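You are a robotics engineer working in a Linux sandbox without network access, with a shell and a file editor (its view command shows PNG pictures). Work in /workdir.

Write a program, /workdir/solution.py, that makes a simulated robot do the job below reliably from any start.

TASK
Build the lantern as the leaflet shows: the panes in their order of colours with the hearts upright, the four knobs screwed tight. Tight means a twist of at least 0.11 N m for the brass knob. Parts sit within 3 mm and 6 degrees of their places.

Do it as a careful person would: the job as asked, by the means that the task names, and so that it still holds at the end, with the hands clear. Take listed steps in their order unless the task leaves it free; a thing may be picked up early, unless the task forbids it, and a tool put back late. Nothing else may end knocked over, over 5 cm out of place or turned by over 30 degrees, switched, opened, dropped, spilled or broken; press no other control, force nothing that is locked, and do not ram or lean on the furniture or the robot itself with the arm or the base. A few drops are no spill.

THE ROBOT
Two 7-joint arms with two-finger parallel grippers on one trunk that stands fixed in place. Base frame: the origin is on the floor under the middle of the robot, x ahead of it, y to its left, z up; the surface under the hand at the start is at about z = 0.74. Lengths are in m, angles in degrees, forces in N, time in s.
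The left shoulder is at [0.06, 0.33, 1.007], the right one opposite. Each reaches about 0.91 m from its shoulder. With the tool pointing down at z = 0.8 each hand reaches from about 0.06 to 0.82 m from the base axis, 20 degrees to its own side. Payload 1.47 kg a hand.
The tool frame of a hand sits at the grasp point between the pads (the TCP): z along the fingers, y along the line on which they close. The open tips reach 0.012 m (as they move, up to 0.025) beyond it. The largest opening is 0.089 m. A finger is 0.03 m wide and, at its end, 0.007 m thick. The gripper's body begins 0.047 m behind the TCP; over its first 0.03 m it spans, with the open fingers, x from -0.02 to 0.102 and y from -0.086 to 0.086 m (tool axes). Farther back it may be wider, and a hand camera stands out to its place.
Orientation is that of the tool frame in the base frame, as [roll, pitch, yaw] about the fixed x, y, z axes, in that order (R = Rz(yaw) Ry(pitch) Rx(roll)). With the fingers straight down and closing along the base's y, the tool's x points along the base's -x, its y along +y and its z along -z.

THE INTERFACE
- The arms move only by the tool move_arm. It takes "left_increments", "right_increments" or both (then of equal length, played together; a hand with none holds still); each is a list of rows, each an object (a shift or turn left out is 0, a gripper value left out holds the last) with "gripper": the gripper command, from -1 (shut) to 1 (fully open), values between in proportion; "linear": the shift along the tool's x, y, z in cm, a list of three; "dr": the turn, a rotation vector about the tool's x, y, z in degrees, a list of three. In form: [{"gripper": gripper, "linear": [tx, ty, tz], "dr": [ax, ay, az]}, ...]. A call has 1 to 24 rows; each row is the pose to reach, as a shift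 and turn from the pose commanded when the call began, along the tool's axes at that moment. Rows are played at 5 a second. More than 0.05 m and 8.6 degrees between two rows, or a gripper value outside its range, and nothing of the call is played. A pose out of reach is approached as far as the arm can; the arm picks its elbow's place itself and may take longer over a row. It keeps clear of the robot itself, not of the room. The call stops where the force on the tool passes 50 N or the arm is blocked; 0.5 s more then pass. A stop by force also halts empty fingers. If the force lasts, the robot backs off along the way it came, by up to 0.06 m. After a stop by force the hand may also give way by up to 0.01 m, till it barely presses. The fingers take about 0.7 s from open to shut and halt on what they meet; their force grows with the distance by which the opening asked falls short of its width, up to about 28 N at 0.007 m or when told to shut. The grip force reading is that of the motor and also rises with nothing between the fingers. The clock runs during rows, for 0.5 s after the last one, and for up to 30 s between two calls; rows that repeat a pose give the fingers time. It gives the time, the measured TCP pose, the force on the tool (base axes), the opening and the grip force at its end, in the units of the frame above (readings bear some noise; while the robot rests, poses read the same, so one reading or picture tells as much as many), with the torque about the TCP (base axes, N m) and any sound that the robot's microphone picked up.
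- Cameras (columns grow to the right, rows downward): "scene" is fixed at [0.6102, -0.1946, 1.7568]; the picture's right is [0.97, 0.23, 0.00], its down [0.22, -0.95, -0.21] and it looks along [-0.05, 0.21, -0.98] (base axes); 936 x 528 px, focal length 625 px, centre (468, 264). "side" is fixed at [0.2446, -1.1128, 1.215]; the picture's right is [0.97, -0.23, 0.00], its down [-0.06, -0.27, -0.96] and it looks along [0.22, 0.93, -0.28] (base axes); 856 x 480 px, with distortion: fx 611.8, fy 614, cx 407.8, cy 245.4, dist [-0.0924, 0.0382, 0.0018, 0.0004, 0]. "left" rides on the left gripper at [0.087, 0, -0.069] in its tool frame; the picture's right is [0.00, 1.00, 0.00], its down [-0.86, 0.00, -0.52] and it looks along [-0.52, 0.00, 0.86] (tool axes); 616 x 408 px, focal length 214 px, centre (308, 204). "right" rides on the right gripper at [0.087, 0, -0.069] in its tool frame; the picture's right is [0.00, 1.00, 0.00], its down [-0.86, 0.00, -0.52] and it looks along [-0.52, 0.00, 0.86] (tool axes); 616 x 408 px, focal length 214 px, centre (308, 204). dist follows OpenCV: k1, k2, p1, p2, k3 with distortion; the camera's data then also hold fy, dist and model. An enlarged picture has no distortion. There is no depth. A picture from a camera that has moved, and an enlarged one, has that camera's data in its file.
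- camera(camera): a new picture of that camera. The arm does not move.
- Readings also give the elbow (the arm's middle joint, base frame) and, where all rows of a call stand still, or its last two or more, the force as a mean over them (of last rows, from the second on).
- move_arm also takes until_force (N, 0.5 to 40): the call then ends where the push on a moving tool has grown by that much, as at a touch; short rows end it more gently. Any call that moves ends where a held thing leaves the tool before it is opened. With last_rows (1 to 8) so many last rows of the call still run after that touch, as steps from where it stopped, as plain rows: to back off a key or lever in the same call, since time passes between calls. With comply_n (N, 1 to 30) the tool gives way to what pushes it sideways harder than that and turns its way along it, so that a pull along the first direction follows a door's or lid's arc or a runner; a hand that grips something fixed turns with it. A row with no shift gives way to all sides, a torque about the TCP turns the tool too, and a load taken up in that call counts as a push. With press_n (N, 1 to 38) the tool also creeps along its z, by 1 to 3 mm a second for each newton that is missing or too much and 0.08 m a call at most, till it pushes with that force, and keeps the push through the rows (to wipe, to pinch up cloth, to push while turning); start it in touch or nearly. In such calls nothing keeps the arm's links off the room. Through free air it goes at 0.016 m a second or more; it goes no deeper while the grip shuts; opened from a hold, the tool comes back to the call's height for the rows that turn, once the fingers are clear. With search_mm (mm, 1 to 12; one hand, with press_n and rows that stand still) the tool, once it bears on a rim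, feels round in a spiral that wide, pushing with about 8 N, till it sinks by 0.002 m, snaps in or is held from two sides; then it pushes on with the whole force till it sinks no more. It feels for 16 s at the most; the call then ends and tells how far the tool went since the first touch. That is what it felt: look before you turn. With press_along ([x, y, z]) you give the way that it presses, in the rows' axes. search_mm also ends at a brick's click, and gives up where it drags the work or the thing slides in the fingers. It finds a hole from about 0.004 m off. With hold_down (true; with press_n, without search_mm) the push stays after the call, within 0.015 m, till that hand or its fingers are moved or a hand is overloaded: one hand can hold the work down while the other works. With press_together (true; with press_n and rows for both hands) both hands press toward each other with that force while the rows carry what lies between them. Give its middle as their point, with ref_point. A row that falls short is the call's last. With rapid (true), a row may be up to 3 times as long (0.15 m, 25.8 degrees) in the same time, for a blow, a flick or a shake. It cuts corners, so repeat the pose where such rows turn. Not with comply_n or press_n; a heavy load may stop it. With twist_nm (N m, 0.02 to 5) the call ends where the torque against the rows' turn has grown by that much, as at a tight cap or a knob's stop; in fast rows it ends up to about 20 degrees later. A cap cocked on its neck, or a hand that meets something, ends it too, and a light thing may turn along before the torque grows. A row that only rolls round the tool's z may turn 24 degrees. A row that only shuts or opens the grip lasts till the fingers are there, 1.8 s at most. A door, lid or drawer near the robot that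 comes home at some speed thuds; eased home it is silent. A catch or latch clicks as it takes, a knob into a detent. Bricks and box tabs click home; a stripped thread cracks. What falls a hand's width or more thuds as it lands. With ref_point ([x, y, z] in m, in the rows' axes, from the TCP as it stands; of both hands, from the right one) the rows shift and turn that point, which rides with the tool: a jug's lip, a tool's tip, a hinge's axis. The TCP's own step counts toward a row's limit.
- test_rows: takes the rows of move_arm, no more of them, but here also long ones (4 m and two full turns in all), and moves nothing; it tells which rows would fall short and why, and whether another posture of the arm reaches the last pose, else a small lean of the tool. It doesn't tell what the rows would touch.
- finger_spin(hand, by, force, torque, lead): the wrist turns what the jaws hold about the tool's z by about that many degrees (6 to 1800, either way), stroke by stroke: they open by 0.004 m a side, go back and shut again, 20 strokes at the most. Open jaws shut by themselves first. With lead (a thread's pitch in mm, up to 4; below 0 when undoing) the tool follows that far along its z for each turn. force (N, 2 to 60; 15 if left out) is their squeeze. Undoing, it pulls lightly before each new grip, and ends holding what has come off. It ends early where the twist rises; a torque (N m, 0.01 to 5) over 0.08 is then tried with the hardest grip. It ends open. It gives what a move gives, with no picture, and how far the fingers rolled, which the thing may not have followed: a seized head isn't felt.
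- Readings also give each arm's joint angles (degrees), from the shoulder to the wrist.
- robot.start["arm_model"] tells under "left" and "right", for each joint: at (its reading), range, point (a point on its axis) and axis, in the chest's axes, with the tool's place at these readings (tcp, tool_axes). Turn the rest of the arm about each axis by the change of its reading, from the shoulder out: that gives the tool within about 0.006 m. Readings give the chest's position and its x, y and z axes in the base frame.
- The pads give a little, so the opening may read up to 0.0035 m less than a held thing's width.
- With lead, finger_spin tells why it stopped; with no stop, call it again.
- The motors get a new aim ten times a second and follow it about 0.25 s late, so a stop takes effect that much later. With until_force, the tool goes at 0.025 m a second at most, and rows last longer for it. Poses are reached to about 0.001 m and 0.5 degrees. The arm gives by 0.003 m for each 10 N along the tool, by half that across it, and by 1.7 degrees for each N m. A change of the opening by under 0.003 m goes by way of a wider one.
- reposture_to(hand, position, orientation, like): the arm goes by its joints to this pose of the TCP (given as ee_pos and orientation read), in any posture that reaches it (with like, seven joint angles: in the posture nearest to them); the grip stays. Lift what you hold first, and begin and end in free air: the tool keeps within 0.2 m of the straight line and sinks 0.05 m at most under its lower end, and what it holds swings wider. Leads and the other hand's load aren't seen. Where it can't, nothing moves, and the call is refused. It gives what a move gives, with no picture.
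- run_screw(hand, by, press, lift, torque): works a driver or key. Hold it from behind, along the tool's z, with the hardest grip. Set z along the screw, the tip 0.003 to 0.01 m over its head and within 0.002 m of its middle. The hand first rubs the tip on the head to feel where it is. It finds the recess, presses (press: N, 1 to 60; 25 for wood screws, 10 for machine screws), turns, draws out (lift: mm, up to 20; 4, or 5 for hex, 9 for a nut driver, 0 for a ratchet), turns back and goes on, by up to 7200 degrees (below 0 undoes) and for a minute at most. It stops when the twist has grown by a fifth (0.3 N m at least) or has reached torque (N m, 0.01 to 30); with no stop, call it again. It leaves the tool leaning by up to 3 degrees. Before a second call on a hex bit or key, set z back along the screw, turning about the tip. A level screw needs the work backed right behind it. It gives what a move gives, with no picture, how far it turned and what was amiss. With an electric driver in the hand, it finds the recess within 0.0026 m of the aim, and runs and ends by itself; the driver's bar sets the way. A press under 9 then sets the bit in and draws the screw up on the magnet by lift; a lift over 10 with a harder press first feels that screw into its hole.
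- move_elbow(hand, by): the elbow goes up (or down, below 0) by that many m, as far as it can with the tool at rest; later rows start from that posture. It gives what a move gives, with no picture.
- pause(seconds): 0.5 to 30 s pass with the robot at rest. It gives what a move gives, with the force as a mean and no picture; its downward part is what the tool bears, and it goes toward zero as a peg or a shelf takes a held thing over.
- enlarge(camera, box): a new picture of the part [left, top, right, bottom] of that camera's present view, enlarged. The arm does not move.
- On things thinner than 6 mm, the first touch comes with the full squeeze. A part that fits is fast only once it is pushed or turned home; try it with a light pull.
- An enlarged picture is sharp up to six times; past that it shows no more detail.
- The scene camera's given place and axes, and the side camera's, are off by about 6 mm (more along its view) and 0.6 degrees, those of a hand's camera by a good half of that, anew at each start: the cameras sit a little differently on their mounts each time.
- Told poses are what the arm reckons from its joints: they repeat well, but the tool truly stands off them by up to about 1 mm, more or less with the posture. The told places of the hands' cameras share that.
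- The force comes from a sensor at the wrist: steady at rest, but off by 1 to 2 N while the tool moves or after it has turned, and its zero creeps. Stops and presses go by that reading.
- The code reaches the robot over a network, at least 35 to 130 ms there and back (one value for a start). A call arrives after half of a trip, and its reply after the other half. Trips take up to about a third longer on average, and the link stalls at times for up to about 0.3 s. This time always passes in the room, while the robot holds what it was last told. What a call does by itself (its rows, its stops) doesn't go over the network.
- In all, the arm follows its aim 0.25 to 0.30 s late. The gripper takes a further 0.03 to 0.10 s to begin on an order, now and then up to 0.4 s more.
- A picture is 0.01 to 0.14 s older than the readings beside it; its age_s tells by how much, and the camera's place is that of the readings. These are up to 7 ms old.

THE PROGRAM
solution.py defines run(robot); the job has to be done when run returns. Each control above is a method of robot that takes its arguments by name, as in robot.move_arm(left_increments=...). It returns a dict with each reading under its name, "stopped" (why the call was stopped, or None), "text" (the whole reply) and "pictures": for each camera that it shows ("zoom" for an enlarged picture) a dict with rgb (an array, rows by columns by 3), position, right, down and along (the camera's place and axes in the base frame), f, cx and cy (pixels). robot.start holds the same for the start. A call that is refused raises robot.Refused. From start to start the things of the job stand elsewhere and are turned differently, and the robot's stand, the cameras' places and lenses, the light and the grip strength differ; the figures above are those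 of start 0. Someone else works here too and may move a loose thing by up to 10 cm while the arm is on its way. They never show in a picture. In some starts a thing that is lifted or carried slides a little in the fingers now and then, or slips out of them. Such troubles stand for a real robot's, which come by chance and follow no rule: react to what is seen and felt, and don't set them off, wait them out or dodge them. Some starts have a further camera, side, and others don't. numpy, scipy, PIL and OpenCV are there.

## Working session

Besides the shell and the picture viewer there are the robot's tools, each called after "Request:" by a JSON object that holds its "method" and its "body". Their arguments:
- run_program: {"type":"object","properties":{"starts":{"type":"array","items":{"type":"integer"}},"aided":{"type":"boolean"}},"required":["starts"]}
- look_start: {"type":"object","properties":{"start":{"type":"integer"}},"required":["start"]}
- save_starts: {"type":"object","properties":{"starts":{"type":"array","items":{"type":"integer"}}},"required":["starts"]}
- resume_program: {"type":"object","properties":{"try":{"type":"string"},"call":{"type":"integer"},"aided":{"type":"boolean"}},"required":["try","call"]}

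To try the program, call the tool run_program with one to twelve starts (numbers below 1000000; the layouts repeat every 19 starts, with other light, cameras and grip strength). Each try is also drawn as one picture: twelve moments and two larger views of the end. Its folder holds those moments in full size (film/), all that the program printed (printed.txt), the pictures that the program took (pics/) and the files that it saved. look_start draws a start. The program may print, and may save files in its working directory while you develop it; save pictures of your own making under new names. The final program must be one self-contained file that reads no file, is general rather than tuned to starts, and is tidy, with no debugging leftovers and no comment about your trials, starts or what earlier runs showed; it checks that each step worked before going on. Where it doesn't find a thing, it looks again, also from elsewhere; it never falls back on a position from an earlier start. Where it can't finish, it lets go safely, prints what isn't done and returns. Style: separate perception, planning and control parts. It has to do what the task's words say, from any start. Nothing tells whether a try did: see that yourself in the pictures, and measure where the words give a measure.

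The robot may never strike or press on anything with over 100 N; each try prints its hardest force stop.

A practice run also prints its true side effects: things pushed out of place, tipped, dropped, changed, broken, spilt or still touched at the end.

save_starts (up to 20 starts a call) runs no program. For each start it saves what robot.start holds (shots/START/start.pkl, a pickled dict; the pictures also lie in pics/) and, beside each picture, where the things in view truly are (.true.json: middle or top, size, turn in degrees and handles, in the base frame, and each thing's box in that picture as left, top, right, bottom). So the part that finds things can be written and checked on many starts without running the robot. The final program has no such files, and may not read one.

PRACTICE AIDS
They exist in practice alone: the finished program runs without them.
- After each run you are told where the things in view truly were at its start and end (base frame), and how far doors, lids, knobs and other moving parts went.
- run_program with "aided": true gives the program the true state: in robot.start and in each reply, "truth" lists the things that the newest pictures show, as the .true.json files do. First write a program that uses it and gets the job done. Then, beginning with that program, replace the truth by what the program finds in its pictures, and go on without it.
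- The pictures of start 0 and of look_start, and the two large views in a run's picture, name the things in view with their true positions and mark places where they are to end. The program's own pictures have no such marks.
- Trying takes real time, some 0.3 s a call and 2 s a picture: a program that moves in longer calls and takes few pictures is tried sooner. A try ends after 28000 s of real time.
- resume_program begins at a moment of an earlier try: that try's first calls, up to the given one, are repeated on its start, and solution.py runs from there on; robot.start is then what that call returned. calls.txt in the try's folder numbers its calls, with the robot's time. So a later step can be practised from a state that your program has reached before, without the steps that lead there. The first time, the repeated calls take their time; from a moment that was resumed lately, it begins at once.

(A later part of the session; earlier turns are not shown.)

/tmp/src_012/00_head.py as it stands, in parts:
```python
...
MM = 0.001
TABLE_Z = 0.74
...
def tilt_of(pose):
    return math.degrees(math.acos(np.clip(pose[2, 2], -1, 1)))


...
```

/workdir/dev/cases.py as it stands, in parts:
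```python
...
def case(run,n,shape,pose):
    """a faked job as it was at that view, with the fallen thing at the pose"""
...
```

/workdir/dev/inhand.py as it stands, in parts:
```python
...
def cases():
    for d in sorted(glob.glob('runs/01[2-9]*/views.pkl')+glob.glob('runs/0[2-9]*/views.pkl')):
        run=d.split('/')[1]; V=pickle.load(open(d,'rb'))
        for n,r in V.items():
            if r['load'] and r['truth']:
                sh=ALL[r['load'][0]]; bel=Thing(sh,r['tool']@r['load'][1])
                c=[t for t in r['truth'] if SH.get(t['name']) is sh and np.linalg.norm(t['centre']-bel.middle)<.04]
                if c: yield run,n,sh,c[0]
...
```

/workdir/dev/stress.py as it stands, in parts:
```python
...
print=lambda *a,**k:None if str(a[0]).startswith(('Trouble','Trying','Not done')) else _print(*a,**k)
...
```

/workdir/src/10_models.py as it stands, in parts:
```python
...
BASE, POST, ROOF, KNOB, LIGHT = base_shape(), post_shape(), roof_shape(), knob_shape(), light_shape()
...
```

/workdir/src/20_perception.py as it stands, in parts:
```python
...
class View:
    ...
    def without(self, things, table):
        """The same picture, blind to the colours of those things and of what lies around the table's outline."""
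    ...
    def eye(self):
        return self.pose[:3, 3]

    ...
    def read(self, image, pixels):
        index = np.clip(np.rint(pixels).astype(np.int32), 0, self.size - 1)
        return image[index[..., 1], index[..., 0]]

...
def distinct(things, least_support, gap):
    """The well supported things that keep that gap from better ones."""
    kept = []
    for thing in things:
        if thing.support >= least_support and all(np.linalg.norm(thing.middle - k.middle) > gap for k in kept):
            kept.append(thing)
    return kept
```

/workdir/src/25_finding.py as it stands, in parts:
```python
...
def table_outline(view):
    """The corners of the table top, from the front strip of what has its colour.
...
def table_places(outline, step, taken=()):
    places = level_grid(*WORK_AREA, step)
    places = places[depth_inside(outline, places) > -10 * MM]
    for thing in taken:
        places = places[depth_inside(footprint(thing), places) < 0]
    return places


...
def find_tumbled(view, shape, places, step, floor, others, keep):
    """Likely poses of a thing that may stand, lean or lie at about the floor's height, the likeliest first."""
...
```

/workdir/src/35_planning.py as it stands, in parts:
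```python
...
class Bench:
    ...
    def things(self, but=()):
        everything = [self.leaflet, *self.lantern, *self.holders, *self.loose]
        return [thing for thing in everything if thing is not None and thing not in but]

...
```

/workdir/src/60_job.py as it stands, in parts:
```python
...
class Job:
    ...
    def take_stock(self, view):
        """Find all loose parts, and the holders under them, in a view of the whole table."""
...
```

```bash
cd /workdir && cat src/60_job.py
```

```text
# ======================================================================================================================
# The job
# ======================================================================================================================

class Job:
    def __init__(self, robot):
        self.worker = Worker(robot)
        self.bench, self.steps = self.worker.bench, leaflet_steps()
        self.tight = set()

    def missing(self, shape):
        return sum(slot.shape is shape and slot.name not in self.bench.built for slot in self.steps)

    # Getting to know the table

    def get_ready(self):
        """Find the base, learn the cameras' mounts from it, and find everything else."""
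        worker, bench = self.worker, self.bench
        overviews = worker.overviews()
        view = next(overviews)
        sighting = find_base_roughly(view, table_places(table_outline(view), 5 * MM), 5 * MM, 15 * MM)
        elsewhere = (find_base_roughly(other, level_grid(*WORK_AREA, 6 * MM), 6 * MM, 5 * MM) for other in overviews)
        found = sighting or next(filter(None, elsewhere), None)
        if not found:
            raise Trouble("the base was not found")
        bench.base = Thing(BASE, upright(*found.pose[:2, 3], TABLE_Z, wrap(yaw_of(found.pose), 90)))
        for side in reversed(SIDES):
            self.calibrate_hand(side)
        if sighting and apart(sighting.pose, bench.base.pose) < 40 * MM:
            change, _ = calibrate([view], [sighting], SceneCamera.MOUNT_SPREADS, bench.base, 0.3 * MM)
            worker.scene.mount, view = worker.scene.mount @ change, view.remounted(change)
        bench.table = table_outline(view)
        bench.leaflet = find_leaflet(view, bench.table)
        self.take_stock(view)

    def calibrate_hand(self, side):
        worker, bench, camera = self.worker, self.bench, self.worker.cameras[side]
        views, sightings = [], []
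        for roll in HANDEDNESS[side] * np.array([125, 5, -115]):
            outward = azimuth(side, bench.base.pose[:3, 3])
            position = at_height(moved(bench.base.pose, -45 * MM * toward(outward)), bench.skyline + 45 * MM)[:3, 3]
            worker.travel(within_reach(side, tool_down(position, outward + roll), 15 * MM), side, WIDEST, rest=3)
            if camera.white is None:
                camera.white = camera.view().white
            doubt = 15 * MM if sightings else 40 * MM
            view = camera.view([bench.base], doubt)
            sighting = find_base_roughly(view, places_near(bench.base.pose, doubt, 3 * MM), 3 * MM, 5 * MM)
            if not sighting:
                raise Lost("the base is not where it was seen")
            sighting = turned_like(sighting, bench.base.pose)
            bench.base = Thing(BASE, upright(*sighting.pose[:2, 3], TABLE_Z, yaw_of(sighting.pose)))
            views.append(view)
            sightings.append(sighting)
        change, base = calibrate(views, sightings, HandCamera.MOUNT_SPREADS, bench.base, 10 * MM)
        if base.support < SURE:
            raise Trouble(f"the views of the {side} camera don't agree")
        camera.mount, bench.base = camera.mount @ change, base

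    def take_stock(self, view):
        """Find all loose parts, and the holders under them, in a view of the whole table."""
        bench = self.bench
        bench.loose = []

        def find(shape, step, count):
            places = table_places(bench.table, step, [thing for thing in (bench.leaflet, bench.base) if thing])
            return find_standing(view, shape, places, step, bench.things(but=bench.holders), count)[:count]

        def hold(holder):
            bench.holders = [thing for thing in bench.holders if thing.shape is not holder.shape] + [holder]

        if self.missing(ROOF):
            for roof in find(ROOF, 5 * MM, 1):
                bench.loose.append(roof)
                if not any(thing.shape is REST for thing in bench.holders):
                    hold(Thing(REST, at_height(roof.pose, TABLE_Z)))
        stands = find(FULL_STAND, 4 * MM, 1) if self.missing(POST) == 4 else []
        if stands:
            hold(Thing(STAND, at_height(stands[0].pose, TABLE_Z)))
            bench.loose += [Thing(POST, stands[0].pose @ upright(*peg, POST.foot), stands[0].support)
                            for peg in rectangle(PEG_OFFSET, PEG_OFFSET)]
        for shape in (POST, *PANES.values(), KNOB, LIGHT)[len(stands):]:
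            if self.missing(shape):
                bench.loose += find(shape, 3 * MM, self.missing(shape))
        panes = [thing for thing in bench.loose if thing.shape in PANES.values()]
        if len(panes) == 4:
            hold(rack_under(panes))
        for thing in bench.loose:
            thing.pose = at_height(thing.pose, TABLE_Z + thing.shape.foot)

    def survey(self, sought):
        """Find everything anew. A part of the sought shape is looked for in any pose, from elsewhere too if need be."""
        bench, overviews = self.bench, self.worker.overviews()
        view = next(overviews)
        bench.lantern = find_lantern(view, bench.lantern, table_places(bench.table, 5 * MM))
        self.take_stock(view)
        if sought and self.missing(sought):
            any(self.seek(sought, overview) for overview in itertools.chain([view], overviews))

    def seek(self, shape, view):
        """Complete the stock of one shape with parts that may have fallen. Returns whether it is complete."""
        bench, count = self.bench, self.missing(shape)
        found = [thing for thing in bench.loose if thing.shape is shape]
        bench.loose = [thing for thing in bench.loose if thing.shape is not shape]
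        ruled_out = [thing for thing in [*bench.built.values(), *bench.phantoms] if thing.shape is shape]

        def new(things):
            return [thing for thing in things if all(np.linalg.norm(thing.middle - other.middle) > 15 * MM
                                                     for other in ruled_out)]

        plain = [thing for thing in new(found) if thing.support > 0.85]
        if len(plain) < count:
            others, places = [*bench.built.values(), *plain], table_places(bench.table, 4 * MM)
            for picture in (view.without([*bench.things(but=bench.holders), *plain], bench.table), view):
                tumbled = new(find_tumbled(picture, shape, places, 4 * MM, TABLE_Z + 10 * MM, others, 24))
                found += tumbled
                if len(distinct(plain + tumbled, 0.8, 40 * MM)) >= count:
                    break
            for roof in (part for part in others if part.shape is ROOF):
                found += find_tumbled(view, shape, places_near(roof.pose, BASE_HALF, 4 * MM), 4 * MM,
                                      roof.pose[2, 3] + ROOF_THICKNESS, others, 6)
        found = distinct(plain + sorted(new(found), key=lambda thing: -thing.support), LIKELY, 20 * MM)[:count]
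        bench.loose += [thing if thing in plain else Thing(shape, thing.pose) for thing in found]
        return len(found) == count

    def slide_lantern(self, shunned=None):
        """Slide the lantern to where both hands reach it, away from the shunned part. Returns whether it was moved."""
        worker, bench = self.worker, self.bench
        for _ in range(4):
            slide = plan_base_slide(bench, shunned)
            if np.allclose(slide.goal, bench.base.pose, atol=12 * MM if shunned else 0):
                return False
            if not slide.in_the_way:
                break
            thing = slide.in_the_way[0]
            if not worker.put_aside(thing, usual_side(thing.shape), [slide.swept]):
                raise Trouble(f"the {thing.shape.name} can't be moved out of the base's way")
        transfer = plan_lantern_grasp(bench, worker.readiness)
        if transfer is None:
            return False
        over = within_reach(transfer.side, at_height(transfer.pick, bench.skyline + 25 * MM))
        worker.travel(over, transfer.side, transfer.grasp.opening)
        hold = inverse(bench.base.pose) @ transfer.pick
        worker.look_at_lantern()
        worker.expect_free(worker.hand.go(raised(bench.base.pose @ hold, 20 * MM), step=STEADY))
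        worker.close_on(bench.base.pose @ hold, transfer.grasp)
        worker.hand.go(slide.goal @ hold, step=5 * MM, until_force=8)
        motion = worker.hand.aim @ inverse(bench.base.pose @ hold)
        bench.lantern = on_table([part.carried(motion) for part in bench.lantern])
        worker.hand.grip(transfer.grasp.opening)
        worker.rise()
        worker.look_at_lantern()
        if apart(bench.base.pose, slide.goal) > 10 * MM:
            raise Trouble("the base didn't slide all the way")
        return True

    # The leaflet's steps

    def fetch(self, slot):
        """Pick up a part for the slot. Returns the transfer, or None if the part turns out to be in its place.

        A part that has fallen, or that no hand can bring from where it is, is first moved to a handier place.
        """
        worker, bench, place = self.worker, self.bench, self.bench.place_of(slot)
        small = slot.shape in (KNOB, LIGHT)
        side = max(SIDES, key=lambda side: min(reach_margin(side, tool_down(place[:3, 3] + (0, 0, 0.06), 0)), 5 * MM)
                   + MM * (side == usual_side(slot.shape)))

        def plan(thing, pose=None):
            if thing.stands or not (small or slot.shape is POST):
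                return plan_transfer(bench, thing, like_poses(slot.shape, place), slot.entry + SIGHTING_GAP,
                                     worker.readiness, (0,) if small else LEANS, None if small else bench.base.middle, pose)
            return None

        def made_handier(thing):
            return (worker.put_aside(thing, side, useful=plan if slot.shape in PANES.values() else None)
                    or worker.drag_out(thing) or worker.clear_around(thing)
                    or depth_inside(footprint(bench.base), thing.middle) < 0 and self.slide_lantern(thing))

        looked_at = []
        for _ in range(9):
            parts = [thing for thing in bench.loose if thing.shape is slot.shape]
            if not parts:
                raise Lost(f"no {slot.shape.name} is in sight")
            for thing in parts:
                if not thing.support:
                    looking = worker.side_for(thing)
                    worker.locate(thing, looking, azimuth(looking, thing.middle) + HANDEDNESS[looking] * 100, WIDEST)
                    looked_at.append(thing)
                if thing.stands and np.linalg.norm((thing.pose - self.expected(slot).pose)[:3, 3]) < 2.5 * MM:
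                    bench.loose.remove(thing)
                    return None
            costs = {thing: transfer.cost for thing, transfer in zip(parts, map(plan, parts)) if transfer}
            for thing in sorted(parts, key=lambda thing: (thing.stands, costs.get(thing, math.inf))):
                if thing in costs:
                    transfer = worker.take(thing, plan)
                    if transfer:
                        return transfer
                elif thing not in looked_at:
                    thing.support = 0.0
                elif not made_handier(thing):
                    continue
                break
            else:
                break
        raise Trouble(f"no hand can bring the {slot.name} to its place")

    def expected(self, slot):
        """The slot's part as it should be by now: a knob stands higher till it is tight."""
        loose = slot.shape is KNOB and slot.name not in self.tight
        return Thing(slot.shape, raised(self.bench.place_of(slot), KNOB_TRAVEL * loose))

    def sight(self, slot, in_base):
        """Hold the load over its place and see both in one picture. Returns the view, the lantern and the load."""
        worker, bench = self.worker, self.bench
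        goal = bench.base.pose @ in_base
        over = at_height(goal, max(goal[2, 3] + slot.entry + SIGHTING_GAP, TABLE_Z + ROD_TOP + 10 * MM))
        if slot.shape in PANES.values():
            over = moved(over, 14 * MM * over[:3, 1] * np.sign(over[:3, 1] @ (SHOULDERS[worker.side] - over[:3, 3])))
        tool = within_reach(worker.side, worker.tool_for(over))
        worker.travel(worker.beside(tool) if slot.shape is ROOF or worker.load.grasp.drop else tool, rest=3)
        view, held = worker.look_at_load(bench.lantern)
        if held.pose[2, 3] < over[2, 3] - 6 * MM:
            worker.expect_free(worker.hand.go(raised(worker.hand.aim, over[2, 3] - held.pose[2, 3]), step=GENTLE, rest=3))
            view, held = worker.look_at_load(bench.lantern)
        return view, worker.track_lantern(view, [held]), held

    def put_in(self, slot, transfer):
        """Fit the held part into its slot."""
        worker, bench, place = self.worker, self.bench, transfer.place
        if slot.shape is KNOB:
            place = tool_down(place[:3, 3], azimuth(worker.side, place[:3, 3]) + MOST_ROLL)
        in_base = inverse(bench.base.pose) @ place @ inverse(transfer.grasp.pose)
        for _ in range(3):
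            view, lantern, held = self.sight(slot, in_base)
            goal = lantern[0].pose @ in_base
            try:
                if slot.shape is KNOB:
                    return self.start_knob(slot, goal)
                if slot.shape in PANES.values():
                    return slide_in(worker, goal, *find_grooves(view, lantern, goal, [held]))
                return thread_on(worker, slot, goal)
            except Trouble as trouble:
                if not worker.load:
                    raise
                print(f"Trying again: {trouble}.")
        raise Trouble(f"the {slot.name} doesn't fit as it is held")

    def start_knob(self, slot, goal):
        """Once its thread may have caught, the knob counts as a part of the lantern and is never lifted."""
        worker = self.worker
        set_on_rod(worker, slot, goal)
        load, worker.load = worker.load, None
        self.bench.built[slot.name] = self.expected(slot)
        if not thread_catches(worker.hand):
            del self.bench.built[slot.name]
            worker.load = load
            worker.check_load()
            raise Trouble("the knob's thread hasn't caught")

    def install(self, slot):
        felt = True
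        if slot.name not in self.bench.built:
            transfer = self.fetch(slot)
            try:
                if transfer:
                    self.put_in(slot, transfer)
            except Slipped:
                felt = False
                if apart(self.worker.hand.pose, self.bench.place_of(slot)) > 40 * MM:
                    raise
            self.bench.built[slot.name] = self.expected(slot)
            self.worker.let_go()
        self.inspect(slot, felt)

    def inspect(self, slot, felt=True):
        """See that the part sits in its place, looking from up to three sides."""
        worker, bench = self.worker, self.bench

        def sits():
            view = worker.camera.view(bench.lantern, 8 * MM)
            try:
                lantern = worker.track_lantern(view)
            except Lost:
                return False
            part = lantern[1 + list(bench.built).index(slot.name)]
            return sits_in_place(view, part, [thing for thing in lantern if thing is not part] + worker.helping_hand, felt)

        if worker.side and felt and sits():
            return
        side = worker.side_for(bench.base)
        for pose in worker.viewpoints(side, bench.built[slot.name], yaw_of(worker.hands[side].aim)):
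            worker.travel(pose, side, 50 * MM)
            if sits():
                return
        del bench.built[slot.name]
        self.tight.discard(slot.name)
        raise Lost(f"the {slot.name} doesn't sit in its place")

    def square_posts(self):
        """A pane on its way in can turn a post on its rod: look from above, and push such posts square."""
        worker, bench = self.worker, self.bench
        side = worker.side_for(bench.base)
        for _ in range(6):
            outward = azimuth(side, bench.base.middle)
            yaw = outward + math.copysign(120, worker.hands[side].roll)
            yaw -= wrap(yaw - yaw_of(bench.base.pose), 90)
            over = tool_down((*(bench.base.middle - 60 * MM * toward(yaw))[:2], bench.skyline + 30 * MM), yaw)
            worker.travel(within_reach(side, over), side, 5 * MM, rest=3)
            view, lantern = worker.look_at_lantern()
            turns = [(abs(post_turn(view, post, [part for part in lantern if part is not post])), post)
                     for post in lantern if post.shape is POST]
            turn, post = max(turns, key=lambda option: option[0])
            if turn < 3.7:
                return
            push_square(worker, post)
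        if turn > 6:
            raise Trouble("a post stays turned on its rod")

    def tighten(self, slot):
        """Screw a knob tight with the hand on its side, while the other hand keeps the lantern from turning."""
        worker, bench = self.worker, self.bench
        if slot.name not in bench.built:
            self.install(slot)
        side, helper = SIDES if slot.pose[1, 3] > 0 else reversed(SIDES)
        if worker.helper != helper:
            knobs = [self.expected(other) for other in self.steps
                     if other.shape is KNOB and other.pose[1, 3] * slot.pose[1, 3] > 0]
            worker.steady(helper, plan_steadying(bench, helper, knobs))
        grasp = grasps_of(KNOB, (0,))[0]

        def hold():
            position = apply(bench.place_of(slot), grasp.pose[:3, 3]) + (0, 0, MM)
            return tool_down(position, azimuth(side, position) + MOST_ROLL - 8)

        worker.travel(within_reach(side, raised(hold(), 42 * MM)), side, grasp.opening)
        self.inspect(slot)
        worker.travel(within_reach(side, raised(hold(), 42 * MM)), side, grasp.opening, rest=0)
        worker.close_on(hold(), grasp)
        screw_tight(worker, grasp.opening, hold())
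        self.tight.add(slot.name)
        bench.built[slot.name] = self.expected(slot)
        worker.let_go()
        self.inspect(slot)

    # The whole

    def persist(self, step, *slots, tries=8):
        """Do a step. After a trouble, free the hand, look around if something is amiss, and do the step again."""
        bench, lost = self.bench, False
        for attempt in range(tries):
            try:
                if attempt:
                    self.worker.free_hand()
                    if (lost or attempt > 1) and bench.table is not None:
                        self.survey(slots[0].shape if slots else None)
                    if slots and slots[0].shape in PANES.values():
                        self.square_posts()
                    lost = False
                step(*slots)
                bench.phantoms = []
                return
            except Trouble as trouble:
                print(f"Trouble: {trouble}.")
                lost = lost or isinstance(trouble, Lost)
                if attempt == tries - 1:
                    raise

    def prepare(self):
        for side, hand in self.worker.hands.items():
            hand.swing_to(parking_pose(side))
        self.persist(self.get_ready)
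        self.persist(self.slide_lantern)

    def build(self):
        self.prepare()
        for slot in self.steps:
            if slot.name not in self.bench.built:
                if slot.shape is ROOF:
                    self.persist(self.square_posts, tries=3)
                self.persist(self.install, slot)
        for slot in sorted((slot for slot in self.steps if slot.shape is KNOB), key=lambda slot: slot.pose[1, 3] < 0):
            self.persist(self.tighten, slot)

    def finish(self):
        """Let go safely, take the hands away and tell what isn't done."""
        worker = self.worker
        for action in (worker.free_hand, worker.free_hand, worker.park, worker.park):
            try:
                action()
            except Trouble as trouble:
                print(f"Trouble: {trouble}.")
        undone = [f"the {slot.name} is not in place" for slot in self.steps if slot.name not in self.bench.built]
        undone += [f"the {name} is not tight" for name, part in self.bench.built.items()
                   if part.shape is KNOB and name not in self.tight]
        print(f"Not done: {', '.join(undone)}." if undone else "The lantern is built and its four knobs are tight.")


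def run(robot):
    job = Job(robot)
    try:
        job.build()
    except Exception as error:
        print(f"Giving up: {error!r}")
    job.finish()
```

```bash
cd /workdir && cat src/50_skills.py; cat dev/cases.py
```

```text
# ======================================================================================================================
# Control: looking, picking, carrying and setting down
# ======================================================================================================================

# A held thing: its shape, its pose in the tool frame as last seen and as gripped, the grasp and where it was taken.
Load = namedtuple("Load", "shape in_tool gripped grasp origin")

LEANS = (0, 10, -10, 20, -20, 30, -30)
HOPS = [(0, 0), *circle((0, 0), 1.3 * MM, 6)]


class Lost(Trouble):
    """A part is not where it was believed to be."""


class Slipped(Lost):
    """The held part has left the fingers."""


class Worker:
    """The robot at its bench. One hand works; the other waits beside the robot or steadies the lantern."""

    def __init__(self, robot):
        self.link, self.bench = Link(robot), Bench()
        self.hands = {side: Hand(self.link, side) for side in SIDES}
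        self.cameras = {side: HandCamera(self.link, hand) for side, hand in self.hands.items()}
        self.scene = SceneCamera(self.link)
        self.side = self.helper = self.load = None

    @property
    def hand(self):
        return self.hands[self.side]

    @property
    def camera(self):
        return self.cameras[self.side]

    @property
    def readiness(self):
        return {side: (hand.roll, 0 if side == self.side else 2) for side, hand in self.hands.items()}

    def side_for(self, thing):
        """The hand with which to look at a thing."""
        return min(SIDES, key=lambda side: (side == self.helper, np.linalg.norm(thing.middle - SHOULDERS[side])
                                            - 0.15 * (side == self.side)))

    # Moving about

    def hang(self, tool):
        """How far the fingertips, the camera or the load, with room for it to slide, reach under the TCP."""
        things = hand_at(tool, 20 * MM)
        if self.load:
            things.append(Thing(self.load.shape, raised(tool @ self.load.in_tool, -15 * MM)))
        return tool[2, 3] - lowest_of(things)

    def lofty(self, pose):
        """A pose over the given one from which the arm may swing by its joints."""
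        pose = tool_down((*pose[:2, 3], max(pose[2, 3], 0.99)), yaw_of(pose))
        return within_reach(self.side, pose, 50 * MM)

    def withdraw(self):
        if self.side:
            self.travel(self.lofty(self.hand.aim), rest=0)
            self.hand.swing_to(parking_pose(self.side))
            self.side = None

    def park(self):
        self.withdraw()
        self.side, self.helper = self.helper, None
        self.withdraw()

    def travel(self, goal, side=None, opening=None, rest=2):
        """Bring a hand, the working one if none is named, over everything to the goal."""
        if side not in (None, self.side):
            self.withdraw()
            self.side = side
            self.hand.swing_to(self.lofty(goal))
        elif not self.load and self.hand.elbow_swing > 45 and apart(self.hand.aim, goal) > 0.1 and rest:
            self.travel(self.lofty(self.hand.aim), rest=0)
            self.hand.swing_to(self.lofty(goal))
        start = self.hand.aim
        route = plan_route(self.bench, self.side, start, goal, max(self.hang(start), self.hang(goal)))
        self.expect_free(self.hand.go(*route, step=STEADY if self.load else BRISK, rest=rest, opening=opening))

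    def expect_free(self, stopped):
        self.check_load()
        if stopped:
            raise Trouble(f"the {self.side} hand was stopped: {stopped}")

    def check_load(self, doubt=False):
        """Raise Slipped if the held thing has left the fingers."""
        if self.load and (doubt or "left the tool" in (self.link.readings.get("stopped") or "")
                          or self.hand.opening < self.load.grasp.width - PAD_GIVE):
            self.hand.play([self.hand.aim] * 5, 0.0)
            if self.hand.opening < PANE_THICKNESS - PAD_GIVE:
                shape, self.load = self.load.shape, None
                raise Slipped(f"the {shape.name} slipped out of the fingers")

    def rise(self):
        """Straight up, till the hand and its load are over everything."""
        aim = self.hand.aim
        z = max(aim[2, 3], self.bench.skyline + self.hang(aim))
        self.travel(within_reach(self.side, at_height(aim, z)))

    def steady(self, side, pose):
        """Hold the lantern down with that hand's fingertips, and leave them there."""
        self.park()
        self.travel(raised(pose, 14 * MM), side, 0.0)
        hand = self.hand
        if not hand.feel_toward(raised(pose, -6 * MM), 4, 1.5 * MM) or hand.pose[2, 3] > pose[2, 3] + 6 * MM:
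            raise Lost("the steadying hand didn't find the roof frame")
        self.expect_free(hand.play([hand.aim] * 8, hold_down=True, **hand.pressing(8)))
        self.side, self.helper = None, side

    # Looking

    def overviews(self):
        """Views of the table: the scene camera's, then the hands' from two places each."""
        self.park()
        yield self.scene.view()
        for side, y in itertools.product(SIDES, (0.28, 0.04)):
            sign = HANDEDNESS[side]
            self.travel(tool_down((0.52, sign * y, 1.0), sign * 125), side, 0.0)
            yield self.camera.view()

    def viewpoints(self, side, thing, yaw):
        """Two tool poses that show the thing well from different sides, the first about 40 degrees off that yaw."""
        others, rated = self.bench.things(but=[thing]), []
        obstacles = boxes_of(others + self.helping_hand)
        for turn, back in itertools.product(range(-160, 181, 20), (0, 60 * MM)):
            pose = tool_down((thing.middle[0] - back, thing.middle[1], self.bench.skyline + 30 * MM), yaw + turn)
            pose = within_reach(side, pose)
            roll = wrist_roll(side, pose)
            if abs(roll) < MOST_ROLL and room_for_hand(pose, 50 * MM, obstacles) > 12 * MM:
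                seen = Outline(self.cameras[side].foreseen(pose, 40 * MM), thing, others).share_seen
                detour = abs(roll - self.hands[side].roll) + abs(roll - wrap(yaw - azimuth(side, pose[:3, 3])))
                rated.append((3 * (1 - seen) + abs(abs(turn) - 40) / 40 + detour / 300 + 5 * back, pose))
        poses = [pose for _, pose in sorted(rated, key=lambda option: option[0])]
        return poses[:1] + [pose for pose in poses if abs(wrap(yaw_of(pose) - yaw_of(poses[0]))) > 70][:1]

    @property
    def helping_hand(self):
        return hand_at(self.hands[self.helper].pose, 0.0) if self.helper else []

    def beside(self, tool):
        """A tool pose near the given one at which a wide load leaves the lantern in sight."""
        bench, obstacles = self.bench, boxes_of(self.bench.things())

        def merit(pose):
            held, view = Thing(self.load.shape, pose @ self.load.in_tool), self.camera.foreseen(pose, self.hand.opening)
            room = min(room_for_hand(pose, self.hand.opening, obstacles), gap_between(boxes_of([held]), obstacles))
            seen = sum(Outline(view, part, [held, *bench.lantern]).share_seen
                       for part in bench.lantern if part.shape in (BASE, POST))
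            return room > 8 * MM, seen

        return max((within_reach(self.side, moved(tool, 0.1 * toward(yaw))) for yaw in range(0, 360, 20)), key=merit)

    def locate(self, thing, side, yaw, opening):
        """Look at a loose part from near by and correct its pose. Returns a view that showed it."""
        bench, views, found = self.bench, [], None
        for pose in self.viewpoints(side, thing, yaw):
            if not found:
                self.travel(pose, side, opening)
                views.append(self.camera.view([thing], 25 * MM))
                if thing.support and thing.stands and len(views) == 1:
                    found = refind(views[0], thing, bench.things(but=[thing]), 18 * MM)
        found = found or views and pin_down(views, thing, bench.things(but=[thing, *bench.holders]))
        if not found or any(other.shape is thing.shape and np.linalg.norm(other.middle - found.middle) < 10 * MM
                            for other in bench.things(but=[thing])):
            bench.loose.remove(thing)
            bench.phantoms.append(thing)
            raise Lost(f"the {thing.shape.name} is not where it was seen")
        thing.pose, thing.support = found.pose, found.support
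        return views[-1]

    def track_lantern(self, view, others=()):
        """Correct the lantern's place by the view. Returns its parts as seen, with the view's own error in height."""
        bench = self.bench
        seen = fit_lantern(view, bench.lantern, [*bench.things(but=bench.lantern), *self.helping_hand, *others])
        if not seen:
            raise Lost("the lantern is not where it was seen")
        bench.lantern = on_table(seen)
        return seen

    def look_at_lantern(self):
        view = self.camera.view(self.bench.lantern, 8 * MM)
        return view, self.track_lantern(view)

    def look_at_load(self, also=()):
        """Find out how the load truly sits in the fingers. Returns the view, which also shows those things, and it."""
        tool = self.hand.pose
        gripped = Thing(self.load.shape, tool @ self.load.gripped)
        span = [gripped.carried(upright(0, 0, z * MM)) for z in (8, -25)]
        view = self.camera.view([*span, *also], 6 * MM)
        held = fit_in_hand(view, gripped, tool, self.bench.things())
        self.check_load(doubt=held.support < LIKELY)
        self.load = self.load._replace(in_tool=inverse(tool) @ held.pose)
        return view, held

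    # Picking and setting down

    def take(self, thing, plan):
        """Pick a loose part up; plan(thing) gives the transfer.

        Returns the transfer that was begun, or None if there is none for the part as it is seen from near by.
        """
        transfer = plan(thing)
        views = [self.locate(thing, transfer.side, yaw_of(transfer.pick), transfer.grasp.opening)] if thing.stands else []
        transfer = plan(thing)
        if transfer is None:
            return None
        clear = thing.corners[:, 2].max() + 12 * MM + self.hang(transfer.pick)
        over = within_reach(transfer.side, at_height(transfer.pick, clear), 0)
        self.travel(over, transfer.side, transfer.grasp.opening)

        others, thing.support = self.bench.things(but=[thing]), 0.0
        views, spreads = [*views, self.camera.view([thing], 8 * MM)], resting(thing.shape, 0.5 * MM, 1.0)
        if thing.shape is POST and thing.stands:
            seen = with_grooves(views, thing, others, spreads)
        else:
            seen = fit(views, [thing], spreads, others)[0]
        if support(views[-1], seen, others) < (LIKELY if thing.stands else LIKELY / 2):
            raise Trouble(f"the {thing.shape.name} has moved")
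        held_at = apply(transfer.pick, (0, 0, 10 * MM))
        motion = seen.pose @ inverse(thing.pose)
        turn, thing.pose = yaw_of(motion), seen.pose
        if abs(turn) > 20:
            raise Trouble(f"the {thing.shape.name} is turned otherwise than it seemed")
        pick = moved(transfer.pick, (apply(motion, held_at) - held_at) * (1, 1, 0), (0, 0, turn))
        self.close_on(pick, transfer.grasp)

        self.bench.loose.remove(thing)
        origin = pick @ inverse(transfer.grasp.pose)
        in_tool = inverse(at_height(pick, self.hand.pose[2, 3])) @ origin
        self.load = Load(thing.shape, in_tool, in_tool, transfer.grasp, origin)
        if self.hand.go(within_reach(self.side, raised(pick, 26 * MM), 0), step=5 * MM, until_force=4.5):
            self.check_load()
            self.hand.go(pick, step=5 * MM)
            self.let_go()
            raise Lost(f"the {thing.shape.name} doesn't come free")
        self.check_load()
        return transfer

    def close_on(self, pick, grasp):
        """Go down to the pose with open fingers and shut them; open and come back up if that doesn't feel right."""
        hand, over = self.hand, within_reach(self.side, at_height(pick, self.hand.aim[2, 3]), 0)
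        self.expect_free(hand.settle_at(over))
        if hand.feel_toward(pick, 6, 5 * MM) and hand.pose[2, 3] > pick[2, 3] + 2 * MM:
            hand.go(over, step=GENTLE)
            raise Lost("the fingers met something on their way down")
        hand.go(hand.aim, opening=0.0, rest=2)
        if abs(hand.opening - grasp.width) > 3.5 * MM:
            width = hand.opening
            hand.grip(max(grasp.opening, width + 6 * MM))
            hand.go(over, step=GENTLE)
            raise Lost(f"the fingers shut to {width / MM:.0f} mm instead of {grasp.width / MM:.0f}")

    def tool_for(self, pose):
        """The tool pose that puts the load at that pose."""
        return pose @ inverse(self.load.in_tool)

    @property
    def load_pose(self):
        return self.hand.pose @ self.load.in_tool

    def lower_onto(self, z):
        """Let the load down till it bears. Returns how far over that height its foot has come to rest."""
        hand = self.hand
        for short, step in ((6 * MM, 5 * MM), (-7 * MM, 1.5 * MM)):
            way = self.load_pose[2, 3] - z - short
            touched = way > 0 and hand.feel_toward(raised(hand.aim, -way), 4, step)
            self.check_load()
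            if touched:
                return self.load_pose[2, 3] - z
        raise Trouble(f"nothing bears the {self.load.shape.name}")

    def has_room(self, poses):
        """Whether the hand and its load, even if that slides down, pass through those poses without touching anything."""
        obstacles = boxes_of([*self.bench.things(), *self.helping_hand])
        for tool in poses:
            moving = [*hand_at(tool, self.load.grasp.width), Thing(self.load.shape, raised(tool @ self.load.in_tool, -12 * MM))]
            if lowest_of(moving) < TABLE_Z + 3 * MM or gap_between(boxes_of(moving), obstacles) < 5 * MM:
                return False
        return True

    def let_go(self):
        opening, self.load = self.load.grasp.opening if self.load else self.hand.opening + 10 * MM, None
        self.hand.grip(opening)
        self.rise()

    def set_down(self, pose):
        """Leave the load at that pose on the table or in its holder, where it is a loose part again."""
        for lift in (0, 25 * MM):
            low = [within_reach(self.side, raised(tool, lift), 0) for tool in (self.hand.aim, self.tool_for(raised(pose, 26 * MM)))]
            if self.has_room(self.hand.path(low, GENTLE)[2:]):
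                self.expect_free(self.hand.go(*low, step=STEADY, rest=2))
                break
        else:
            self.travel(within_reach(self.side, self.tool_for(at_height(pose, self.bench.skyline))))
        self.look_at_load()
        for hop in HOPS:
            stopped = self.hand.settle_at(within_reach(self.side, self.tool_for(moved(pose, (*hop, 26 * MM))), 0))
            self.check_load()
            if not stopped and self.lower_onto(pose[2, 3]) < 8 * MM:
                break
            self.look_at_load()
            if self.load_pose[2, 3] < pose[2, 3] + 8 * MM:
                break
        thing = Thing(self.load.shape, pose)
        self.bench.loose.append(thing.flipped() if thing.shape is POST and tilt_of(pose) > 90 else thing)
        self.let_go()

    def put_aside(self, thing, side, kept_clear=(), useful=None):
        """Move a loose part to a free place for that hand, standing it up if it can be. Returns whether there is a way.

        useful(thing, pose), if given, tells whether leaving it in that pose would be of any help.
        """
        def plan(thing):
            return plan_transfer(self.bench, thing, goals, 30 * MM, self.readiness, LEANS)

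        goals = [thing.pose]
        for goals in resting_poses(self.bench, thing, side, kept_clear) if thing.stands or plan(thing) else ():
            if useful and plan(thing):
                goals = [goal for goal in goals if useful(thing, goal)]
            if plan(thing):
                transfer = self.take(thing, plan)
                if transfer:
                    self.set_down(transfer.place @ inverse(transfer.grasp.pose))
                return True
        return False

    def drag_out(self, thing):
        """Draw a low part out of a place where the fingers can't get round it. Returns whether there is a way."""
        drag = np.ptp(thing.heights) < 45 * MM and plan_drag(self.bench, thing)
        if drag:
            self.travel(raised(drag.pick, 15 * MM), drag.side, 0.0)
            hand, shift, thing.support = self.hand, (drag.place - drag.pick)[:3, 3], 0.0
            if hand.feel_toward(raised(drag.pick, -5 * MM), 3, 1.5 * MM):
                hand.go(moved(hand.aim, shift), step=5 * MM, **hand.pressing(5))
                thing.pose = moved(thing.pose, shift)
            self.rise()
        return bool(drag)

    def clear_around(self, thing):
        """Take a small part away that stands near the given one. Returns whether there was one."""
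        around = circle(thing.middle[:2], 0.11, 12)
        near = [other for other in self.bench.loose if other is not thing and other.shape in (KNOB, LIGHT)
                and depth_inside(around, other.middle) > 0]
        near.sort(key=lambda other: gap_between(boxes_of([thing]), boxes_of([other])))
        return any(self.put_aside(other, usual_side(other.shape), [around]) for other in near)

    def free_hand(self):
        """Put the load back, or let go of whatever the fingers hold."""
        if self.load:
            self.set_down(self.load.origin)
        elif self.side:
            self.let_go()
import sys; __name__='x'
exec(open('/workdir/dev/plansim.py').read())
def pose6(s):
    a,b=s.strip('[]').split('|'); p=np.array(a.split(),float)*MM; lx,ly,yaw=map(float,b.split())
    return moved(upright(*p,yaw),turn=(lx,ly,0))
def case(run,n,shape,pose):
    """a faked job as it was at that view, with the fallen thing at the pose"""
    v,T,r=lv(run,n); j=fake(0); b=j.bench; b.table=r['table']; b.leaflet=T[0]; Ln=lantern_of(T,r); b.base=Ln[0]
    b.built={min((s for s in j.steps if s.shape is t.shape),key=lambda s:apart(b.place_of(s),t.pose)).name:t for t in Ln[1:]}
    b.holders=[t for t in T if t.shape in(STAND,RACK,REST)]; b.loose=[t for t in T[1:] if t not in Ln and t not in b.holders]
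    q=Thing(shape,pose6(pose) if isinstance(pose,str) else pose,1.)
    b.loose=[t for t in b.loose if t.shape is not shape or np.linalg.norm(t.middle-q.middle)>.03]+[q]
    for t in b.loose:
        t.support=1.
        if t.shape is POST and t.stands: t.pose=at_height(t.pose,.752)
    if shape is ROOF: b.holders=[t for t in b.holders if t.shape is not REST]
    return j,q
def plot(b,extra=(),k=1200):
    im=np.full((int(.5*k),int(1.*k),3),255,np.uint8); px=lambda p:np.int32(np.round(np.stack([(.55-p[...,1])*k,(.9-p[...,0])*k],-1)))
    cv2.polylines(im,[px(b.table)],True,(150,150,150))
    for t in [*b.things(),*extra]:
        for box in t.shape.bulk:
            c=apply(t.pose,box_corners(*box)); h=c[:,2].max()-.74
            col=(255,0,0) if t in extra else (0,160,0) if not t.stands and t.shape is not LEAFLET else (0,0,0) if h>.06 else (100,100,255)
            cv2.polylines(im,[px(hull_of(c[:,:2]))],True,col,1,cv2.LINE_AA)
    return im
CASES={'p200':('019_start200',22,POST,'[565.8 -92.5 750.1|-82.6 35.1 -22.5]'),'p203':('019_start203',25,POST,'[616.6 43.7 772.2|-24.4 -84.0 168.0]'),
 'p205':('019_start205',25,POST,'[622.7 168.9 749.4|79.5 42.1 117.4]'),'p206':('019_start206',24,POST,'[658.0 198.5 750.4|22.7 83.4 57.6]'),
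 'r206':('019_start206',52,ROOF,'[556.8 166.6 750.7|-4.8 -5.4 87.0]'),'r207':('019_start207',55,ROOF,'[461.1 92.4 745.8|0.0 -5.2 -122.8]')}
CASES.update(k207=('019_start207',91,KNOB,rigid((.456,-.268,.766),(180,0,0))),l203=('019_start203',132,LIGHT,Thing(LIGHT,upright(.49,.35,.767,40)@rigid(turn=(133,0,0))).pose),
  k201=('019_start201',122,KNOB,upright(.682,-.150,.771,0)@rigid(turn=(90,0,0))))
def runcase(name):
    j,q=case(*CASES[name]); t0=time.time(); r='ok'
    if q.shape is LIGHT: j.bench.loose=[t for t in j.bench.loose if t.stands or t is q]
    try:
        for slot in [s for s in j.steps if s.shape is q.shape and s.name not in j.bench.built]:
            if any(t.shape is q.shape for t in j.bench.loose): j.fetch(slot); j.bench.built[slot.name]=j.expected(slot); j.out.append('|')
    except Trouble as e: r='FAIL '+str(e)
    print(name,' '.join(j.out),r,'%.0fs'%(time.time()-t0),flush=True)
def reseek(run,n,shape):
    v,T,r=lv(run,n); j,q=case(run,n,shape,np.eye(4)); t0=time.time(); j.take_stock(v); t1=time.time(); ok=j.seek(shape,v)
    print(run,n,ok,[((t.middle*1000).round(),round(tilt_of(t.pose))) for t in j.bench.loose if t.shape is shape and not t.support],'true',[(x['centre'],x['tilt']) for x in r['truth'] or [] if SH.get(x['name']) is shape and (x['tilt'] or x['centre'][0]>.84)],'%.0f+%.0fs'%(t1-t0,time.time()-t1),flush=True)
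```

```bash
cd /workdir && cat > /tmp/a.py <<'E'
exec(open('/workdir/dev/cases.py').read())
def re2(run,n,shape):
    v,T,r=lv(run,n); j,q=case(run,n,shape,np.eye(4)); j.bench.table=table_outline(v); j.take_stock(v); b=j.bench
    plain=[t for t in b.loose if t.shape is shape]
    print('plain',[((t.middle*1000).round(),round(t.support,2)) for t in plain])
    b.loose=[t for t in b.loose if t.shape is not shape]; plain=[t for t in plain if t.support>.85]
    others=[*b.built.values(),*plain]; places=table_places(b.table,4*MM)
    for pic in (v.without([*b.things(but=b.holders),*plain],b.table),v):
        t0=time.time(); f=find_tumbled(pic,shape,places,4*MM,TABLE_Z+10*MM,others,24)
        print([((t.middle*1000).round().tolist(),round(tilt_of(t.pose)),round(t.support,2)) for t in distinct(f,.5,20*MM)][:5],'%.0fs'%(time.time()-t0))
    print('true',[(x['centre'],x['tilt']) for x in r['truth'] or [] if SH.get(x['name']) is shape])
re2('019_start203',26,POST); re2('019_start206',70,KNOB)
E
time python3 /tmp/a.py
```

```text
plain [(array([539., 241., 802.]), 0.92), (array([745., 489., 802.]), 0.72)]
[([527.0, -113.0, 801.0], 15, 0.86), ([621.0, -112.0, 800.0], 14, 0.84), ([572.0, -117.0, 802.0], 15, 0.76), ([573.0, -92.0, 802.0], 15, 0.63)] 7s
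[([568.0, 59.0, 765.0], 84, 0.97), ([578.0, -112.0, 803.0], 15, 0.87), ([571.0, 80.0, 773.0], 74, 0.86), ([544.0, 88.0, 771.0], 78, 0.83), ([562.0, 85.0, 756.0], 97, 0.81)] 30s
true [([0.569, 0.057, 0.773], 92), ([0.596, 0.075, 0.808], 0), ([0.539, 0.239, 0.802], 0), ([0.57, -0.011, 0.808], 0)]
plain [(array([ 845., -361.,  753.]), 0.96), (array([ 728., -282.,  753.]), 0.95), (array([ 509., -159.,  753.]), 0.92)]
[] 1s
[([842.0, -353.0, 768.0], 25, 0.72), ([501.0, -217.0, 763.0], 169, 0.58)] 3s
true [([0.847, -0.361, 0.753], 0), ([0.73, -0.282, 0.753], 0), ([0.51, -0.16, 0.753], 0), ([0.59, -0.012, 0.883], 0)]
real	0m53.638s
user	0m53.258s
sys	0m0.772s
```

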